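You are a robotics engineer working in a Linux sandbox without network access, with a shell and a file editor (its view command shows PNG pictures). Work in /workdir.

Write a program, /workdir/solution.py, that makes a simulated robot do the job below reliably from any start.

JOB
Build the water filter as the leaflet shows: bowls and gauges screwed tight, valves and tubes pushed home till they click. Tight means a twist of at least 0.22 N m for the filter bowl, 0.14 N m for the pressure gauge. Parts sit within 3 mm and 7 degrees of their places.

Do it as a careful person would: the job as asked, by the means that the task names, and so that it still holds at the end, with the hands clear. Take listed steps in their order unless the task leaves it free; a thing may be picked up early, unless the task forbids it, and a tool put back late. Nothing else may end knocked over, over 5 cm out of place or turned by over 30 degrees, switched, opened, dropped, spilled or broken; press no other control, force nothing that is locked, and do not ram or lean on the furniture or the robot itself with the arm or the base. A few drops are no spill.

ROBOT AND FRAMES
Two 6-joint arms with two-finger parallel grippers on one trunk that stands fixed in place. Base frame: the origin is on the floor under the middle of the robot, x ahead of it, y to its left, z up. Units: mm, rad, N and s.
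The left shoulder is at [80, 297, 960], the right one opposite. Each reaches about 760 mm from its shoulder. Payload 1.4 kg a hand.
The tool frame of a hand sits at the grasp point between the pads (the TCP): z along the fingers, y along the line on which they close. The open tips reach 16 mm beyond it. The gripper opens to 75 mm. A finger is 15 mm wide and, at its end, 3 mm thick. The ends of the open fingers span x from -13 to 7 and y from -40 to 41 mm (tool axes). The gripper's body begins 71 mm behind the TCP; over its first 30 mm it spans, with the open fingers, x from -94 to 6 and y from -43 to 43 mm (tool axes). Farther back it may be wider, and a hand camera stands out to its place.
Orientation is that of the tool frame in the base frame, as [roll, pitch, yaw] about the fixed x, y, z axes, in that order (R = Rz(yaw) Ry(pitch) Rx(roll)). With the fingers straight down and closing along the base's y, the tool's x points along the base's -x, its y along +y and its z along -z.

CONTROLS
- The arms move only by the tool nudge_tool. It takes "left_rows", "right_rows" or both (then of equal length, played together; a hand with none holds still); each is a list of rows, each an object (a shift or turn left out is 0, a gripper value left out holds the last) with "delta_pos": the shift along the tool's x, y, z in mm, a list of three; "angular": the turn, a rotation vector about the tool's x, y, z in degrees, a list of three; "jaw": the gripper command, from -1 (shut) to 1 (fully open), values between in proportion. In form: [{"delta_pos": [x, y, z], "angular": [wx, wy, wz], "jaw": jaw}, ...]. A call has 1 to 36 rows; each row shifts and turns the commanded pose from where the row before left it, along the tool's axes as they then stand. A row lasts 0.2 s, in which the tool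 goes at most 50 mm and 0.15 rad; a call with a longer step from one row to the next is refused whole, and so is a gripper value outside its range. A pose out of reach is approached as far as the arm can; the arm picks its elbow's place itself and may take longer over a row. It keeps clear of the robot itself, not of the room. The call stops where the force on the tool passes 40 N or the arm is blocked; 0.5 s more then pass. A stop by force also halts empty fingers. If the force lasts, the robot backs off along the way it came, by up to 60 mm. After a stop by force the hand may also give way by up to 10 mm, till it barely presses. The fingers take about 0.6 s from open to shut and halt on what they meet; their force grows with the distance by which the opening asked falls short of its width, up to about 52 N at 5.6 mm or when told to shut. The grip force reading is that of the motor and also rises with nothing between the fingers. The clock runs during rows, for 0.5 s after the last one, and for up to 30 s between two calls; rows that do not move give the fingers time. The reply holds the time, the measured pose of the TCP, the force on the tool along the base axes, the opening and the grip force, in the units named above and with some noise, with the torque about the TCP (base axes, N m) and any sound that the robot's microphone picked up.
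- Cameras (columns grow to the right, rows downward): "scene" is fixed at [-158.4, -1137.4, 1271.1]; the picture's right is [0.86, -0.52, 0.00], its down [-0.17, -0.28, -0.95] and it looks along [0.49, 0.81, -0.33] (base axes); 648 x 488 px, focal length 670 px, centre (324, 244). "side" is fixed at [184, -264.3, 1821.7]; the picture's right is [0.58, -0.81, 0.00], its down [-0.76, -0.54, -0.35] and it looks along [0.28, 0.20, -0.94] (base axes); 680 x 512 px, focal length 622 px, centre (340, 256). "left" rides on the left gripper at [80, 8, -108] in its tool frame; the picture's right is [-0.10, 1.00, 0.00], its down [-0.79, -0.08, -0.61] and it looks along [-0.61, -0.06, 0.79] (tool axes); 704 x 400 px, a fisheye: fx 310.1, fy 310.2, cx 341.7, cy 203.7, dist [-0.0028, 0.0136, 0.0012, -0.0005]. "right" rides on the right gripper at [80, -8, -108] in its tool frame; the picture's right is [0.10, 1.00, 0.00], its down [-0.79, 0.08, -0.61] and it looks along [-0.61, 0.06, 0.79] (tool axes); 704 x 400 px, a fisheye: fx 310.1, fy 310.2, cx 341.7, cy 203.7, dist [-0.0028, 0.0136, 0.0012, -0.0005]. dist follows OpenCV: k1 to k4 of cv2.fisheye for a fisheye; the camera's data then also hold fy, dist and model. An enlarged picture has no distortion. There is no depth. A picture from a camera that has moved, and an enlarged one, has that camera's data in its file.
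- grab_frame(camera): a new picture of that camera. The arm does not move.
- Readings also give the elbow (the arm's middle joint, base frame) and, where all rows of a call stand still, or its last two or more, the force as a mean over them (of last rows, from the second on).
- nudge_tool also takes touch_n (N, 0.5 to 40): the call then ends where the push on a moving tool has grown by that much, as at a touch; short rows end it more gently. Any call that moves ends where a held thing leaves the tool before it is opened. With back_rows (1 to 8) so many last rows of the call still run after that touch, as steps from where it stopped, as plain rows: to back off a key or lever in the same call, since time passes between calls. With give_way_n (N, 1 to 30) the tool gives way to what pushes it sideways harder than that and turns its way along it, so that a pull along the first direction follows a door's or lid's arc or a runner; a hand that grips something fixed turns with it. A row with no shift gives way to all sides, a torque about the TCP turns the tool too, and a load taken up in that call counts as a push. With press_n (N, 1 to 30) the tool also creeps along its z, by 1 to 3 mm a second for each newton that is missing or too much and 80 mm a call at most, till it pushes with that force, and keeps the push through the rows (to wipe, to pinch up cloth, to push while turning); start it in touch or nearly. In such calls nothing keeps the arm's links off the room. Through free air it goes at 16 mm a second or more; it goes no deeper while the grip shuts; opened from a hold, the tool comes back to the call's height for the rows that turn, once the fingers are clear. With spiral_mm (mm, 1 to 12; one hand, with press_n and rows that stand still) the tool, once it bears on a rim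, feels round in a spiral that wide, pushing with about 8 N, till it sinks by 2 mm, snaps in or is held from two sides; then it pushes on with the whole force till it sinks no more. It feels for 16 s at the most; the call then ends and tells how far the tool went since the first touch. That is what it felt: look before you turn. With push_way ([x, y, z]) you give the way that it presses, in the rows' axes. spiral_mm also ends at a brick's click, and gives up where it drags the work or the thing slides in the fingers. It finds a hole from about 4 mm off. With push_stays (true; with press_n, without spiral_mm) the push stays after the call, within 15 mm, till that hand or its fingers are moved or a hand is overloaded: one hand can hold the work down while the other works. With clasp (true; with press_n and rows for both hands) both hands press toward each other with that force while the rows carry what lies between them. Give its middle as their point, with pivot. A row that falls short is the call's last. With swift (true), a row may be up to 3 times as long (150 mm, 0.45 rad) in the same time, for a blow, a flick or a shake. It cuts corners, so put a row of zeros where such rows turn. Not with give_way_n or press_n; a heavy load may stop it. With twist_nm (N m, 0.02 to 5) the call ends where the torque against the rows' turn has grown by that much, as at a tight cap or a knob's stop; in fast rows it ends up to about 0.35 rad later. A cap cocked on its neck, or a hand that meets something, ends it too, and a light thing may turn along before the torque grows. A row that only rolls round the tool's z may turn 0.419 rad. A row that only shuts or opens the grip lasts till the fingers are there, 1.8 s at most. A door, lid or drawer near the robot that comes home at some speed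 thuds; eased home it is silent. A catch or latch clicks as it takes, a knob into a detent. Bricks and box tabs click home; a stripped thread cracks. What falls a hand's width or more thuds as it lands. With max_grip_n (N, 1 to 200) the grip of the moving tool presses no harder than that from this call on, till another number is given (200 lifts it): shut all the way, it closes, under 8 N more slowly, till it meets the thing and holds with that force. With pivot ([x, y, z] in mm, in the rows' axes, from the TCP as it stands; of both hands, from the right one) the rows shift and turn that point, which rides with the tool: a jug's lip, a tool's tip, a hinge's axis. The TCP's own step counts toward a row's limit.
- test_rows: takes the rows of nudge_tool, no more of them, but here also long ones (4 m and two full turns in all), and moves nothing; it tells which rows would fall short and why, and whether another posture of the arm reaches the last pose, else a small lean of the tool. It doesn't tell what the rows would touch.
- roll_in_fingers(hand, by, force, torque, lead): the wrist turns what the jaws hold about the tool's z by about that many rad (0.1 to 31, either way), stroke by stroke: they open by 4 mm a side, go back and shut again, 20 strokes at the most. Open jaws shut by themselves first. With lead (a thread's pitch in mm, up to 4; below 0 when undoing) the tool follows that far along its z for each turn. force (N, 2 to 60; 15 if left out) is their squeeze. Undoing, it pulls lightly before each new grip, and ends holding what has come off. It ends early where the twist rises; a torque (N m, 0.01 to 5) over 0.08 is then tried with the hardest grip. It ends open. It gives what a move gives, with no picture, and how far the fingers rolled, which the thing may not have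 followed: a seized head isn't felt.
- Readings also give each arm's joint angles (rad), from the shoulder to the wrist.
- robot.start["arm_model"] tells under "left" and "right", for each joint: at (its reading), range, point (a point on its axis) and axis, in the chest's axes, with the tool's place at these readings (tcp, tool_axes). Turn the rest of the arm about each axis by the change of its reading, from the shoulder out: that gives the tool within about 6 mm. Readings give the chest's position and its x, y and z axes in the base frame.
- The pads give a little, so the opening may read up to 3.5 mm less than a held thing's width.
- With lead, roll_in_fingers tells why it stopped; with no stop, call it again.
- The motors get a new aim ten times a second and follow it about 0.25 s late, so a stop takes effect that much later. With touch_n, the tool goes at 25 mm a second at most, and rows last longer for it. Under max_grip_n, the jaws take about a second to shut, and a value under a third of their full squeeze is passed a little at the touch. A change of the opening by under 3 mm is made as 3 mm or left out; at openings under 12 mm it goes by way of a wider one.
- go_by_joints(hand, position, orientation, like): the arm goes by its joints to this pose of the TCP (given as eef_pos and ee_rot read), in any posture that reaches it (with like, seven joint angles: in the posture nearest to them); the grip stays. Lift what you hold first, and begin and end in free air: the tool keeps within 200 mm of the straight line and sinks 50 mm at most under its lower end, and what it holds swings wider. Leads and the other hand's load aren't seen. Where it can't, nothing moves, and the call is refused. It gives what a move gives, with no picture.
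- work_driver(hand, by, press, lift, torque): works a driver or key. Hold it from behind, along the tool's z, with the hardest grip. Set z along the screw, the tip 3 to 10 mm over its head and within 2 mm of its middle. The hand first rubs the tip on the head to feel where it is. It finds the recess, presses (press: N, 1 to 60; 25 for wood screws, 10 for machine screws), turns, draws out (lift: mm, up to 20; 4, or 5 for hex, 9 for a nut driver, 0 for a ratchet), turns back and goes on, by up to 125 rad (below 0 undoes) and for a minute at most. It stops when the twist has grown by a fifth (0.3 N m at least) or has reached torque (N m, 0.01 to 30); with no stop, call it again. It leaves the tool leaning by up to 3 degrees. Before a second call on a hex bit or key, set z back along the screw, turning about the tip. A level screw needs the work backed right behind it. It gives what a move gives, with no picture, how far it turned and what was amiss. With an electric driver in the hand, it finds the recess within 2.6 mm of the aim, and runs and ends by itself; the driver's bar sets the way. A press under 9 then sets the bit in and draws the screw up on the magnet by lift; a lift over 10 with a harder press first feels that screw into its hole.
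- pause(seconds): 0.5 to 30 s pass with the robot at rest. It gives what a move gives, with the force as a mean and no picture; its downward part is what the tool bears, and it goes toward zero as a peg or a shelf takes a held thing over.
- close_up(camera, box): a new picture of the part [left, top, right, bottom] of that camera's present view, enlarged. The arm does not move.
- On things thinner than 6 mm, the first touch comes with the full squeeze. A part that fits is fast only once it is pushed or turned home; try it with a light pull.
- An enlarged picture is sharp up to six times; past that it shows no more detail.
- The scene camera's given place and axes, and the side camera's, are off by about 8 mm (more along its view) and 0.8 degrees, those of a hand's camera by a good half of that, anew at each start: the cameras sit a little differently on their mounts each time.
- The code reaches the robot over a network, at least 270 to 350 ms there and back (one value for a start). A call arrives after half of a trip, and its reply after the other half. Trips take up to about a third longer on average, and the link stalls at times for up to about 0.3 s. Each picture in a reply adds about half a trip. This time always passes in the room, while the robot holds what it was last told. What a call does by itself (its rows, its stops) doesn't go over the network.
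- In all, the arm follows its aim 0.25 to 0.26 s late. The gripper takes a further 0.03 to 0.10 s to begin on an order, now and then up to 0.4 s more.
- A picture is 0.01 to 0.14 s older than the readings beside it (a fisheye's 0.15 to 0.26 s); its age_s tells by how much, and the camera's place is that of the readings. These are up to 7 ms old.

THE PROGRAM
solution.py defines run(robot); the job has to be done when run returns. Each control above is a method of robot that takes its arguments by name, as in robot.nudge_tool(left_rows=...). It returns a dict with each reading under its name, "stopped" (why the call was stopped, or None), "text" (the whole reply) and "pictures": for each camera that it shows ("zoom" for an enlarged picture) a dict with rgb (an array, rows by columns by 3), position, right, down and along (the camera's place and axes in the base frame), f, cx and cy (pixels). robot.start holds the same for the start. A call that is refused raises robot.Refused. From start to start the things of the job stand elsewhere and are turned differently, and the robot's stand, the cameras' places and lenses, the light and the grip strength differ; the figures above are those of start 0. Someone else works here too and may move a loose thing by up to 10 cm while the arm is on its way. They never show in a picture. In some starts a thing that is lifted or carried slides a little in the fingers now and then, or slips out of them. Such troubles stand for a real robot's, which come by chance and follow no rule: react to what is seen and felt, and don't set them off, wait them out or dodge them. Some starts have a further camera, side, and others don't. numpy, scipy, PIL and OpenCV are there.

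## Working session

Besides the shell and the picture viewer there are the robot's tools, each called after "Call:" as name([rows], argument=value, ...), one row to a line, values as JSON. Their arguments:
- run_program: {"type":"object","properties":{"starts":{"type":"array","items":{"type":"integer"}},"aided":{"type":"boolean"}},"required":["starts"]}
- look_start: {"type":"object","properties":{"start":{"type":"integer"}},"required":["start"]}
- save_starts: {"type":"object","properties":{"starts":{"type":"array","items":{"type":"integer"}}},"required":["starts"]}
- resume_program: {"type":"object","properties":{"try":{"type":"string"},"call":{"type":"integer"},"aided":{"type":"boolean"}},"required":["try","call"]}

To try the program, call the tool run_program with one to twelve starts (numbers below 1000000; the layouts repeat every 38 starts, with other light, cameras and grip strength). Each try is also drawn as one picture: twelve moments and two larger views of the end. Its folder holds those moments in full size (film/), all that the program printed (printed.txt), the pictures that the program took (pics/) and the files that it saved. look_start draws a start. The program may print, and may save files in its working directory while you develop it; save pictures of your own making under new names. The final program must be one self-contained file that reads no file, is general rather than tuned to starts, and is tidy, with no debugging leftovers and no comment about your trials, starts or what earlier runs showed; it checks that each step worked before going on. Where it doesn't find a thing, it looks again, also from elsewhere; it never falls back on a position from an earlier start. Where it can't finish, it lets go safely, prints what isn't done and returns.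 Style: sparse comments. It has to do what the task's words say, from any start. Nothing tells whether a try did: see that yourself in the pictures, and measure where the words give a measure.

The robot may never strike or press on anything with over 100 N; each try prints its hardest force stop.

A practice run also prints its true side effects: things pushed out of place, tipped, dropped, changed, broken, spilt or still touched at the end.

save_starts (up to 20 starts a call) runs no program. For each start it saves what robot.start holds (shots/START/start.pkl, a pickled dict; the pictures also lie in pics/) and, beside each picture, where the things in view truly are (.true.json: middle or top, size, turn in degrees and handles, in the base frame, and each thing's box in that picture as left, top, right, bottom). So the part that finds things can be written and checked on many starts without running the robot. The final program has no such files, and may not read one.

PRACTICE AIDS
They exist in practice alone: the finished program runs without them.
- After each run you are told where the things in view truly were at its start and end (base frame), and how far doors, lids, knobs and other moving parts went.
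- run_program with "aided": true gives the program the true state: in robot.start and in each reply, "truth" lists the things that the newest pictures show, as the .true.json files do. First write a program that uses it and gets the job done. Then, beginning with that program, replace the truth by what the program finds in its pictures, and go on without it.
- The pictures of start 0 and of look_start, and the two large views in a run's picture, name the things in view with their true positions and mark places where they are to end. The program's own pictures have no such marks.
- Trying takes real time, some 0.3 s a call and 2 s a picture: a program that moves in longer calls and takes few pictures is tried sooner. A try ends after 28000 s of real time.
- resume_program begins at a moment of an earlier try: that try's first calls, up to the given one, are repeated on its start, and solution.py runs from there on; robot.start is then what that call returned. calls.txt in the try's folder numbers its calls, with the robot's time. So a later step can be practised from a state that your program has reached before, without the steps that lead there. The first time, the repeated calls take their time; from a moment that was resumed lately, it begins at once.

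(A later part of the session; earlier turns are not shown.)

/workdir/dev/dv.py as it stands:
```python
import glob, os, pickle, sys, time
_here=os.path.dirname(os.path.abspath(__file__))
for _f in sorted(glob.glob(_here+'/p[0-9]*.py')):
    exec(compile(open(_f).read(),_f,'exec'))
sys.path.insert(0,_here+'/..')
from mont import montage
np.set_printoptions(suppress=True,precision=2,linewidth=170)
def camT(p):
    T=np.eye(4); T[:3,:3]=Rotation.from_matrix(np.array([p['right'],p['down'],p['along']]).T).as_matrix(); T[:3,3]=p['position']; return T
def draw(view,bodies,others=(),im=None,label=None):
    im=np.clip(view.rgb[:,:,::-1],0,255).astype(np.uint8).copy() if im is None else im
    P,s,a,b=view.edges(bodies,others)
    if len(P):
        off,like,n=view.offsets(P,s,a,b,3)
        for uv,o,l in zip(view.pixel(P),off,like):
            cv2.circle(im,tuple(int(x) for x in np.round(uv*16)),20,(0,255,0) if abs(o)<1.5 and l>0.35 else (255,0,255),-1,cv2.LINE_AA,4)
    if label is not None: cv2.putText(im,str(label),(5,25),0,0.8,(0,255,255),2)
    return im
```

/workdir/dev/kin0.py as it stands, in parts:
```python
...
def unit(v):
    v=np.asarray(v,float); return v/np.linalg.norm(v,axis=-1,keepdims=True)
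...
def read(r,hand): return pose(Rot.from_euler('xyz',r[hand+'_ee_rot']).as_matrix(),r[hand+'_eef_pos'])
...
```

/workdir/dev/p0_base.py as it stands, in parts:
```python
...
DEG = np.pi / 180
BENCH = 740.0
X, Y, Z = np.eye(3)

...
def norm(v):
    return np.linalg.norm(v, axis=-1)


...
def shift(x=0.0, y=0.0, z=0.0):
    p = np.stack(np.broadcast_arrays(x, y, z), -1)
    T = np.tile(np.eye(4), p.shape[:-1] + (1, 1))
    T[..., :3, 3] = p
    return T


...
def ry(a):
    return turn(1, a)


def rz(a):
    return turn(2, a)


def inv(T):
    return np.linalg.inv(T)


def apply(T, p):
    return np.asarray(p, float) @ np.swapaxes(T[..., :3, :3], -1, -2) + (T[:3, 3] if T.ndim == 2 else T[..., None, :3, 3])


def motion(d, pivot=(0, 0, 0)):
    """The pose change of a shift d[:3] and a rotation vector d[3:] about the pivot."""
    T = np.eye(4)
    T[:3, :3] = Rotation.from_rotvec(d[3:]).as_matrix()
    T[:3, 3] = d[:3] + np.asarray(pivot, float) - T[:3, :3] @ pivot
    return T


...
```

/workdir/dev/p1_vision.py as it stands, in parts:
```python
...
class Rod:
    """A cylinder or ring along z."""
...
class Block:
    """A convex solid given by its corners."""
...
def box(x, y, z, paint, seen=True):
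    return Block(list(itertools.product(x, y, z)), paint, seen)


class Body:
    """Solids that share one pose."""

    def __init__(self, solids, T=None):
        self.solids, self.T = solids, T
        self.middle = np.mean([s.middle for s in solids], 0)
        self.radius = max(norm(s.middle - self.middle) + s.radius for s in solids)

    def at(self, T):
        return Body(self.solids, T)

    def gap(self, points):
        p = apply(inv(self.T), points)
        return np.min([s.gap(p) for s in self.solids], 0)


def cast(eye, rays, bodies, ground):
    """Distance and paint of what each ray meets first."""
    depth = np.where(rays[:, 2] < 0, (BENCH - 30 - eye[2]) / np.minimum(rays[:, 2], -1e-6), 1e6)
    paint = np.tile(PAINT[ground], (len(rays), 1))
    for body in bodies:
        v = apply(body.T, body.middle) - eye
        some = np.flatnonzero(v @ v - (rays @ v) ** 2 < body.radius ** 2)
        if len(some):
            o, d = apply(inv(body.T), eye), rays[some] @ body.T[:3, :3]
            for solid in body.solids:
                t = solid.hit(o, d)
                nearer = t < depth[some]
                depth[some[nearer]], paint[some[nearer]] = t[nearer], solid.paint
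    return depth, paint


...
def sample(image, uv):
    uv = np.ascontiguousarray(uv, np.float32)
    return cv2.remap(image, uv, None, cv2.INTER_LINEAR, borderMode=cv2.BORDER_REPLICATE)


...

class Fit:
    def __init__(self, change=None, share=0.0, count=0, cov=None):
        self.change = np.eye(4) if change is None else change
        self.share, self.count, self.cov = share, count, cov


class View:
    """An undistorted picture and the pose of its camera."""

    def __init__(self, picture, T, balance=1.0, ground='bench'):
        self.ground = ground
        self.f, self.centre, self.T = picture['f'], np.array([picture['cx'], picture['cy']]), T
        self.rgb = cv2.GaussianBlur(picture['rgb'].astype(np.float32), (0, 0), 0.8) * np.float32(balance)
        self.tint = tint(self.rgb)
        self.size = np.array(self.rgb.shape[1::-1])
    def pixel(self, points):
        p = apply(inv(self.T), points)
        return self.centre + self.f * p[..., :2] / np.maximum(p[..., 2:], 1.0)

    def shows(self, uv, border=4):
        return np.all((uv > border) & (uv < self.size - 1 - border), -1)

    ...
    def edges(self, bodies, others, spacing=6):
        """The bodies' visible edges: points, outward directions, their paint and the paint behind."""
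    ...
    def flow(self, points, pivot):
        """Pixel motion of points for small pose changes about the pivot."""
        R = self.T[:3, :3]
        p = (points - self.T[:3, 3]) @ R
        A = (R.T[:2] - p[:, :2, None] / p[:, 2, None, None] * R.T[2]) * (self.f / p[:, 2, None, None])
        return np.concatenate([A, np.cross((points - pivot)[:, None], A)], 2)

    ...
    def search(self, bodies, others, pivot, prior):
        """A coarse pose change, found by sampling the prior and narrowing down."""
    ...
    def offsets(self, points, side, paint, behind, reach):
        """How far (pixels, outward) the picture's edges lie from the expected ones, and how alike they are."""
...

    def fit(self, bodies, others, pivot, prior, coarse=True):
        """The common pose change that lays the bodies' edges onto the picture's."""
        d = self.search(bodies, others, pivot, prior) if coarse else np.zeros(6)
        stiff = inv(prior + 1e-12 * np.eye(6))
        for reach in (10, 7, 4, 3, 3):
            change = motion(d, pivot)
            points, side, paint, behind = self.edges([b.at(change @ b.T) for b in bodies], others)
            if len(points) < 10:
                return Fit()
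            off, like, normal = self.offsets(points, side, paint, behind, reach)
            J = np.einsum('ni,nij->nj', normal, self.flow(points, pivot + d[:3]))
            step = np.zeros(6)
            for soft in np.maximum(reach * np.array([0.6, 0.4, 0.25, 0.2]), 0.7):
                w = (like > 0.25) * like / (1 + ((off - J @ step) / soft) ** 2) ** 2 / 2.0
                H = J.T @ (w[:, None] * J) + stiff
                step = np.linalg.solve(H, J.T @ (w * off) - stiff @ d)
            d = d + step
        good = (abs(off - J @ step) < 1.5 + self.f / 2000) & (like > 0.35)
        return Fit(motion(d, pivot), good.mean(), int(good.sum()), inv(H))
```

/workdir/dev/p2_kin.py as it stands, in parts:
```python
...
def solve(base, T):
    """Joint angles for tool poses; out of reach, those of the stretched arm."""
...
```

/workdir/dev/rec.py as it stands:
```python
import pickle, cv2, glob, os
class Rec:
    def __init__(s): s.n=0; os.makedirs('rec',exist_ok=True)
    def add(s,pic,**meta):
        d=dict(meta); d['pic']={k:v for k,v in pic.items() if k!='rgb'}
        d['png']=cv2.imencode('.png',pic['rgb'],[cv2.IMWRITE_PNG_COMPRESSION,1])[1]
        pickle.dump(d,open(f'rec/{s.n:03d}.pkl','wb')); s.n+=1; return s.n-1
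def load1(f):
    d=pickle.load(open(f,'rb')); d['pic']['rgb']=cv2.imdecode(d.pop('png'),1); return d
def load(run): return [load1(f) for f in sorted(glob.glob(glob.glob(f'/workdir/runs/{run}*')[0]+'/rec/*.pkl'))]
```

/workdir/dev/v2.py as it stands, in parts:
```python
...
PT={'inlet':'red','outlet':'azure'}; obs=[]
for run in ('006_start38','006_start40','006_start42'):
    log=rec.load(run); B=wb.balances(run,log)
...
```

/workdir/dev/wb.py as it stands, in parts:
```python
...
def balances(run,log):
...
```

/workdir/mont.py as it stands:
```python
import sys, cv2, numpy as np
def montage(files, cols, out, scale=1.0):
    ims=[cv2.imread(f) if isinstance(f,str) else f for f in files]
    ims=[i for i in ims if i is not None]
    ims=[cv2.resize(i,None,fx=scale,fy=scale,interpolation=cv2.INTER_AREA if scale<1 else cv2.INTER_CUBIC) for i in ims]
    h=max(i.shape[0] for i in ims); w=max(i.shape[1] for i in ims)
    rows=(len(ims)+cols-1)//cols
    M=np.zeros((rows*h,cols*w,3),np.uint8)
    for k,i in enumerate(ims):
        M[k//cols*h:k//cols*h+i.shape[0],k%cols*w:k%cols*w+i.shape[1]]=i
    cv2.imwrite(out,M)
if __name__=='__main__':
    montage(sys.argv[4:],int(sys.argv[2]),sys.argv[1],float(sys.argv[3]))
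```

View /tmp/m.png

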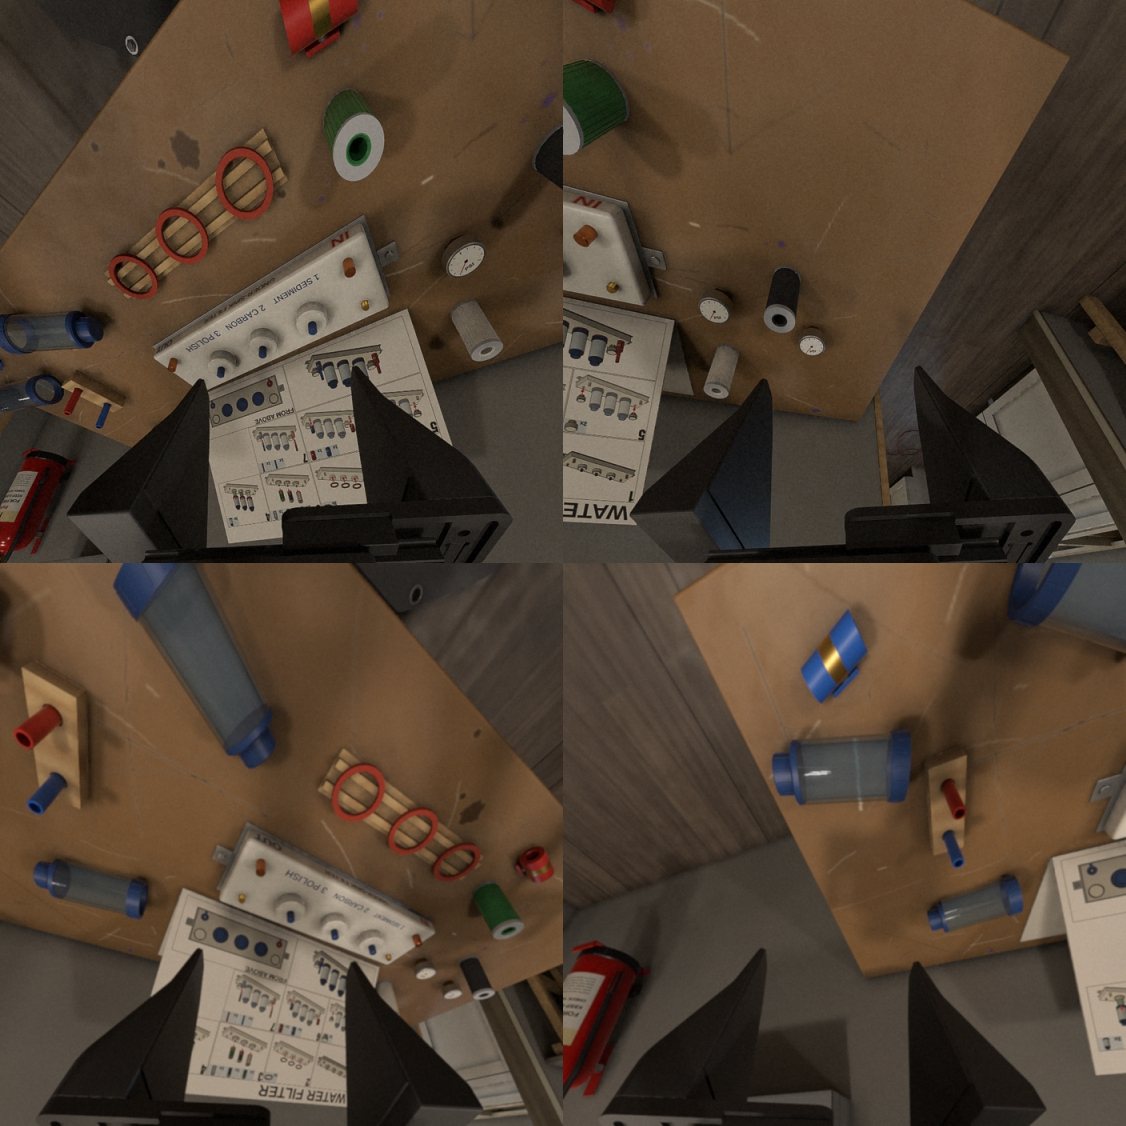

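```bash
cd /workdir/dev; cat > r1.py <<'EOF'
from dv import *
import rec, wb
ims=[]
def rect(v,M,x0,x1,y0,y1,z,k=3):
    xs,ys=np.meshgrid(np.arange(x1,x0,-1/k),np.arange(y1,y0,-1/k),indexing='ij')
    im=np.clip(sample(v.rgb,v.pixel(apply(M,np.stack([xs,ys,0*xs+z],-1))))[:,:,::-1]*1.2,0,255).astype(np.uint8).copy()
    for x in range(int(np.ceil(x0/10)*10),x1,10): cv2.line(im,(0,(x1-x)*k),(8,(x1-x)*k),(0,255,255)); cv2.putText(im,str(x),(10,(x1-x)*k+4),0,0.35,(0,255,255))
    for y in range(int(np.ceil(y0/20)*20),y1,20): cv2.line(im,((y1-y)*k,0),((y1-y)*k,8),(0,255,255)); cv2.putText(im,str(y),((y1-y)*k-10,18),0,0.35,(0,255,255))
    return im
for run in ('006_start40','006_start42'):
    log=rec.load(run); B=wb.balances(run,log); M=shift(*log[0]['M'][:2],740); c=[]
    for i,e in enumerate(log):
        if e['tag'] in('man','survey'):
            v=View(e['pic'],wb.cams[run,i],B[e['hand']]); p=apply(M,[(-150,-130,12),(-150,130,12)])
            if v.shows(v.pixel(p)).all(): c.append((-unit(v.T[:3,3]-p.mean(0))[2],i,v))
    c.sort(key=lambda t:t[0])
    for _,i,v in (c[0],c[len(c)//2]): print(i,v.T[:3,3]-M[:3,3]); ims.append(rect(v,M,-190,-110,-150,150,12,4))
montage(ims,1,'/tmp/m.png',1)
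EOF
python3 r1.py
```

```text
29 [-220.82  173.85  357.09]
38 [-134.34 -273.62  290.1 ]
62 [-209.38 -157.16  407.85]
10 [-37.24 209.72 287.16]
```

View /tmp/m.png

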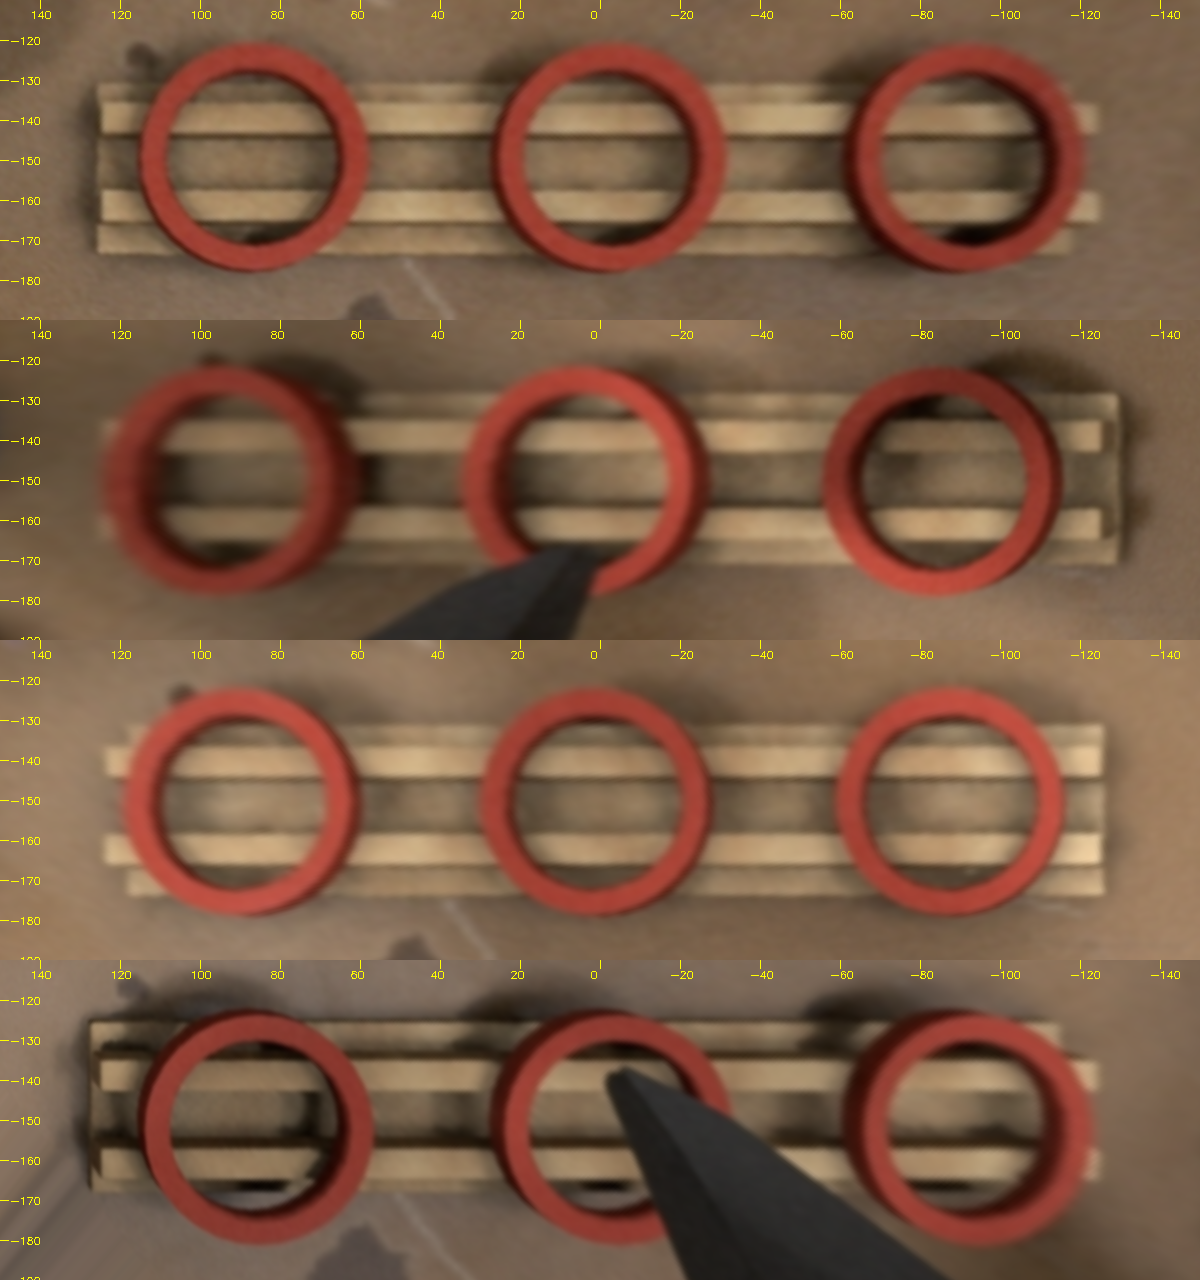

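```bash
cd /workdir/dev; python3 - <<'EOF'
import re
s=open('p0_base.py').read()
s=s.replace("BENCH = 740.0\n","")
open('p0_base.py','w').write(s)
s=open('p1_vision.py').read()
a=s.index('class Body:'); b=s.index('def cast(')
s=s[:a]+'''class Body:
    """Solids that share one pose; the hull is what must not be touched."""

    def __init__(self, solids, T=None, hull=None):
        self.solids, self.T, self.hull = solids, T, hull or solids
        self.middle = np.mean([s.middle for s in self.hull], 0)
        self.radius = max(norm(s.middle - self.middle) + s.radius for s in self.hull)

    def at(self, T):
        return Body(self.solids, T, self.hull)

    @property
    def centre(self):
        return apply(self.T, self.middle)

    def gap(self, points):
        p = apply(inv(self.T), points)
        return np.min([s.gap(p) for s in self.hull], 0)


'''+s[b:]
s=s.replace("(BENCH - 30 - eye[2])","(-30 - eye[2])").replace("v = apply(body.T, body.middle) - eye","v = body.centre - eye")
a=s.index('class Fit:'); b=s.index('class View:')
s=s[:a]+'''class Fit:
    """A pose change about a pivot, the share and number of edge points that agree, and its information."""

    def __init__(self, step=np.zeros(6), share=0.0, count=0, info=np.zeros((6, 6)), pull=np.zeros(6)):
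        self.step, self.share, self.count, self.info, self.pull = step, share, count, info, pull


'''+s[b:]
a=s.index('    def fit(self')
s=s[:a]+'''    def fit(self, bodies, others, pivot, prior):
        """The common pose change that lays the bodies' edges onto the picture's."""
        d = self.search(bodies, others, pivot, prior)
        stiff = inv(prior + 1e-12 * np.eye(6))
        for reach in (9, 6, 4, 3):
            change = motion(d, pivot)
            points, side, paint, behind = self.edges([b.at(change @ b.T) for b in bodies], others)
            if len(points) < 10:
                return Fit()
            off, like, normal = self.offsets(points, side, paint, behind, reach)
            J = np.einsum('ni,nij->nj', normal, self.flow(points, pivot + d[:3]))
            step, swell = np.zeros(6), 0.0
            for soft in np.maximum(reach * np.array([0.6, 0.4, 0.25, 0.2]), 0.7):
                w = (like > 0.25) * like / (1 + ((off - J @ step - swell) / soft) ** 2) ** 2 / 2.0
                # all edges may also seem a little swollen or shrunk
                share = w / (w.sum() + 1 / 0.3 ** 2)
                A = w[:, None] * J - np.outer(share, w @ J)
                step = np.linalg.solve(A.T @ J + stiff, A.T @ off - stiff @ d)
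                swell = share @ (off - J @ step)
            d = d + step
        good = (abs(off - J @ step - swell) < 1.3 + self.f / 1500) & (like > 0.35)
        return Fit(d, good.mean(), int(good.sum()), A.T @ J, (A.T @ J + stiff) @ d)


'''
open('p1_vision.py','w').write(s)
EOF
cat > p3_things.py <<'EOF'
# ---------------------------------------------------------------- the things, in the manifold's frame (z = 0 on the bench)

DECK, NECK_TOP, NOZZLE_TOP, STUB_TOP, STUD_TOP = 29.0, 48.3, 63.5, 48.7, 39.8
NECKS = [(8.5, 80), (8.5, 0), (8.5, -80)]
STUDS = [(29.2, 148), (29.2, -148)]
STUBS = [(-32.7, 148), (-32.7, -148)]
BENCH_X, BENCH_Y = (-255, 295), (-550, 550)

MANIFOLD = Body([box((-55, 55), (-175, 175), (3, DECK), 'white', False), box((-57.3, 57.3), (-179.5, 179.5), (0, 3), 'steel')]
                + [box((-12, 12), (y, y * 203 / 175), (0, 6), 'steel', False) for y in (175, -175)]
                + [Rod(20.7, DECK, NECK_TOP, 'white', p) for p in NECKS]
                + [Rod(5.6, NECK_TOP, 62.3, 'blue', p) for p in NECKS]
                + [Rod(6.08, DECK, STUB_TOP, 'copper', p) for p in STUBS]
                + [Rod(4.86, DECK, 37.8, 'brass', p) for p in STUDS], np.eye(4))
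LEAFLET = Body([Block([(x, y, z) for y in (-210, 210) for x, z in ((0, 0), (150, 261), (152, 260), (3, 0))], 'white')], None,
               [Block([(x, y, z) for y in (-214, 214) for x, z in ((-4, 0), (148, 265), (205, 265), (205, 0))], 'white')])
WALL = Body([], np.eye(4), [box((BENCH_X[1], 400), (-900, 900), (0, 900), 'any')])
RACK = Body([box((-21, 21), (-124, 124), (0, 4), 'wood', False)]
            + [box((7 * s, 14.5 * s), (-124, 124), (4, 12), 'wood', False) for s in (1, -1)])
HOLDER = Body([box((-50, 50), (-17, 17), (0, 20), 'wood', False)])


class Kind(Body):
    """A sort of part, standing on its z = 0 end.

    rests: poses in which it can be found; probes: (x, z, reach toward the eye, paint) to spot it by;
    grips: (height, width, tilts in degrees, how far the grasp point stays short of the axis).
    """

    def __init__(self, name, solids, hull, rests, probes, grips, force=60.0, round=True):
        super().__init__(solids, None, hull)
        self.name, self.rests, self.probes, self.force, self.round = name, rests, probes, force, round
        self.height = max(s.z1 for s in self.hull if isinstance(s, Rod))
        self.grips = [(h, w, t * DEG, b) for h, w, tilts, b in grips for t in tilts]


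def lying(radius, height, roll=0.0):
    return shift(z=radius) @ ry(90 * DEG) @ rz(roll * DEG) @ shift(z=-height / 2)


def disc(r, z, paint):
    return [((r * np.cos(a), r * np.sin(a), z), 0, paint) for a in np.arange(6) * 60 * DEG]


def flank(r, heights, paint):
    return [((0, 0, z), r, paint) for z in heights]


def cartridge(name, paint):
    solids = [Rod(17.5, 0, 5.5, 'grey'), Rod(17.5, 5.5, 80, paint), Rod(17.5, 80, 85, 'grey'), Rod(8.75, 84, 85.1, paint)]
    return Kind(name, solids, [Rod(17.5, 0, 85, paint)], [shift(), lying(17.5, 85)],
                flank(17.5, (15, 30, 45, 60, 72), paint) + disc(13, 85, 'grey'),
                [(68, 35, range(-60, 91, 10), 2), (55, 35, range(-90, 91, 15), 2)])


def valve(name, paint):
    solids = [Rod(13, 0, 18, paint), Rod(13, 18, 30, 'brass'), Rod(13, 30, 48, paint),
              box((-20.2, -17), (-3.4, 3.4), (10.2, 35.8), paint)]
    return Kind(name, solids, [Rod(13, 0, 48, paint), box((-22, -12), (-5, 5), (9, 37), paint)],
                [shift(), lying(13, 48, 120), lying(13, 48, -120)], flank(13, (5, 13, 35, 43), paint) + flank(13, [24], 'brass'),
                [(37, 26, range(-60, 71, 10), 4), (42, 26, range(-70, 71, 10), 8)], round=False)


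def tube(name, paint):
    return Kind(name, [Rod(6.25, 0, 75, paint)], None, [shift(z=4), lying(6.25, 75)], flank(6.25, (28, 40, 52, 64, 72), paint),
                [(62, 12.5, range(-60, 91, 10), 3), (62, 12.5, range(-70, 91, 20), 11)])


GASKET = Kind('gasket', [Rod(28, 0, 6, 'rubber', bore=21.9)], None, [shift(z=12), shift()], disc(25, 6, 'rubber'),
              [(3, 56, range(0, 51, 5), 9)], force=3.0)
CARTRIDGES = [cartridge('sediment cartridge', 'paper'), cartridge('carbon cartridge', 'dark'),
              cartridge('polishing cartridge', 'green')]
BOWL = Kind('bowl', [Rod(28, 0, 15.7, 'blue', bore=22.2), Rod(22.3, 15.7, 103.5, 'glass'), Rod(25.9, 103.5, 107.8, 'blue'),
                     Rod(16.9, 107.8, 127, 'blue')],
            [Rod(28, 0, 15.7, 'blue'), Rod(26, 15.7, 108.5, 'blue'), Rod(17, 108.5, 127, 'blue')], [shift(), lying(27, 127)],
            flank(28, (4, 12), 'blue') + flank(17, (114, 123), 'blue') + flank(22, (40, 60, 80), 'glass'),
            [(120.5, 34, range(-70, 71, 10), 8), (88, 52, range(-100, 101, 10), 3), (66, 52, range(-120, 121, 15), 8)])
GAUGE = Kind('gauge', [Rod(11, 0, 14, 'brass', seen=False), Rod(20, 14, 33.9, 'case', seen=False), Rod(17.72, 33.9, 34, 'white'),
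                       Rod(1.74, 34, 34.5, 'dark')], [Rod(11, 0, 14, 'brass'), Rod(20, 14, 34, 'case')], [shift()],
             disc(9, 34, 'white'), [(25, 40, range(-50, 66, 5), 4)])
VALVES = [valve('inlet valve', 'red'), valve('outlet valve', 'azure')]
TUBES = [tube('inlet tube', 'red'), tube('outlet tube', 'azure')]


class Part(Body):
    """One loose part; T is None while its place is not known."""

    def __init__(self, kind):
        super().__init__(kind.solids, None, kind.hull)
        self.kind, self.doubt, self.fitted = kind, 0.0, False


# ---------------------------------------------------------------- the hand

# z, back edge x, inner and outer y beyond the half opening
FINGER = np.array([(16, -5.8, 0, 2.6), (-10.5, -25.8, 0, 7.2), (-55, -72, 4.7, 25.5)])
FRONT = 6.5


def hand_body(gap):
    def section(z, back, inner, outer):
        return [(FRONT, inner, z), (FRONT, outer, z), (back, inner, z), (back, inner + 2, z)]
    fingers = [Block((np.array(section(*a) + section(*b)) + Y * gap / 2) * [1, s, 1], 'dark')
               for s in (1, -1) for a, b in zip(FINGER, FINGER[1:])]
    return Body(fingers + [box((-94, 6), (-55, 55), (-100, -56), 'dark', False)])


def hand_balls(gap, side):
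    """Balls (x, y, z, radius) in the tool frame that cover the hand and its camera."""
    balls = []
    for z in (16, 10, 3, -4, -10.5, -22, -33, -44, -55):
        back, inner, outer = (np.interp(-z, -FINGER[:, 0], FINGER[:, k]) for k in (1, 2, 3))
        for u in np.linspace(0, 1, min(int((FRONT - back) / 8) + 2, 5)):
            for y in (inner, outer + u * (inner + 2 - outer))[:1 if u == 1 else 2]:
                balls += [(FRONT + u * (back - FRONT), s * (gap / 2 + y), z, 0) for s in (1, -1)]
    balls += [(x, y, -74, 18) for x in (-79, -56, -32, -9) for y in (-39, -13, 13, 39)]
    balls += [(-44, 0, z, 42) for z in (-105, -135, -165)] + [(-85, 0, -166, 36)]
    return np.array(balls + [(80, 8 * side, -108, 21), (88, 8 * side, -119, 21), (45, 0, -108, 14), (15, 0, -105, 18)])


def part_balls(kind):
    """Points on a part's hull."""
    rings = [(s.r * np.cos(a), s.r * np.sin(a), z, 0) for s in kind.hull if isinstance(s, Rod)
             for z in np.linspace(s.z0, s.z1, int((s.z1 - s.z0) / 25) + 2) for a in np.arange(8) * 45 * DEG]
    return np.array(rings + [(*c, 0) for s in kind.hull if isinstance(s, Block) for c in s.corners])


def clearance(centres, radii, bodies, floor=0.0, far=25.0):
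    """For each row of ball centres, the least distance to the bodies and the floor (at most far)."""
    points, size = centres.reshape(-1, 3), np.broadcast_to(radii, centres.shape[:-1]).ravel()
    gap = np.minimum(points[:, 2] - floor - size, far)
    square, largest = np.einsum('ij,ij->i', points, points), size.max(initial=0)
    for body in bodies:
        c = body.centre
        near = np.flatnonzero(square - 2 * points @ c + c @ c < (body.radius + far + largest) ** 2)
        if len(near):
            gap[near] = np.minimum(gap[near], body.gap(points[near]) - size[near])
    return gap.reshape(centres.shape[:-1]).min(-1)


EOF
```

```text
(no output)
```

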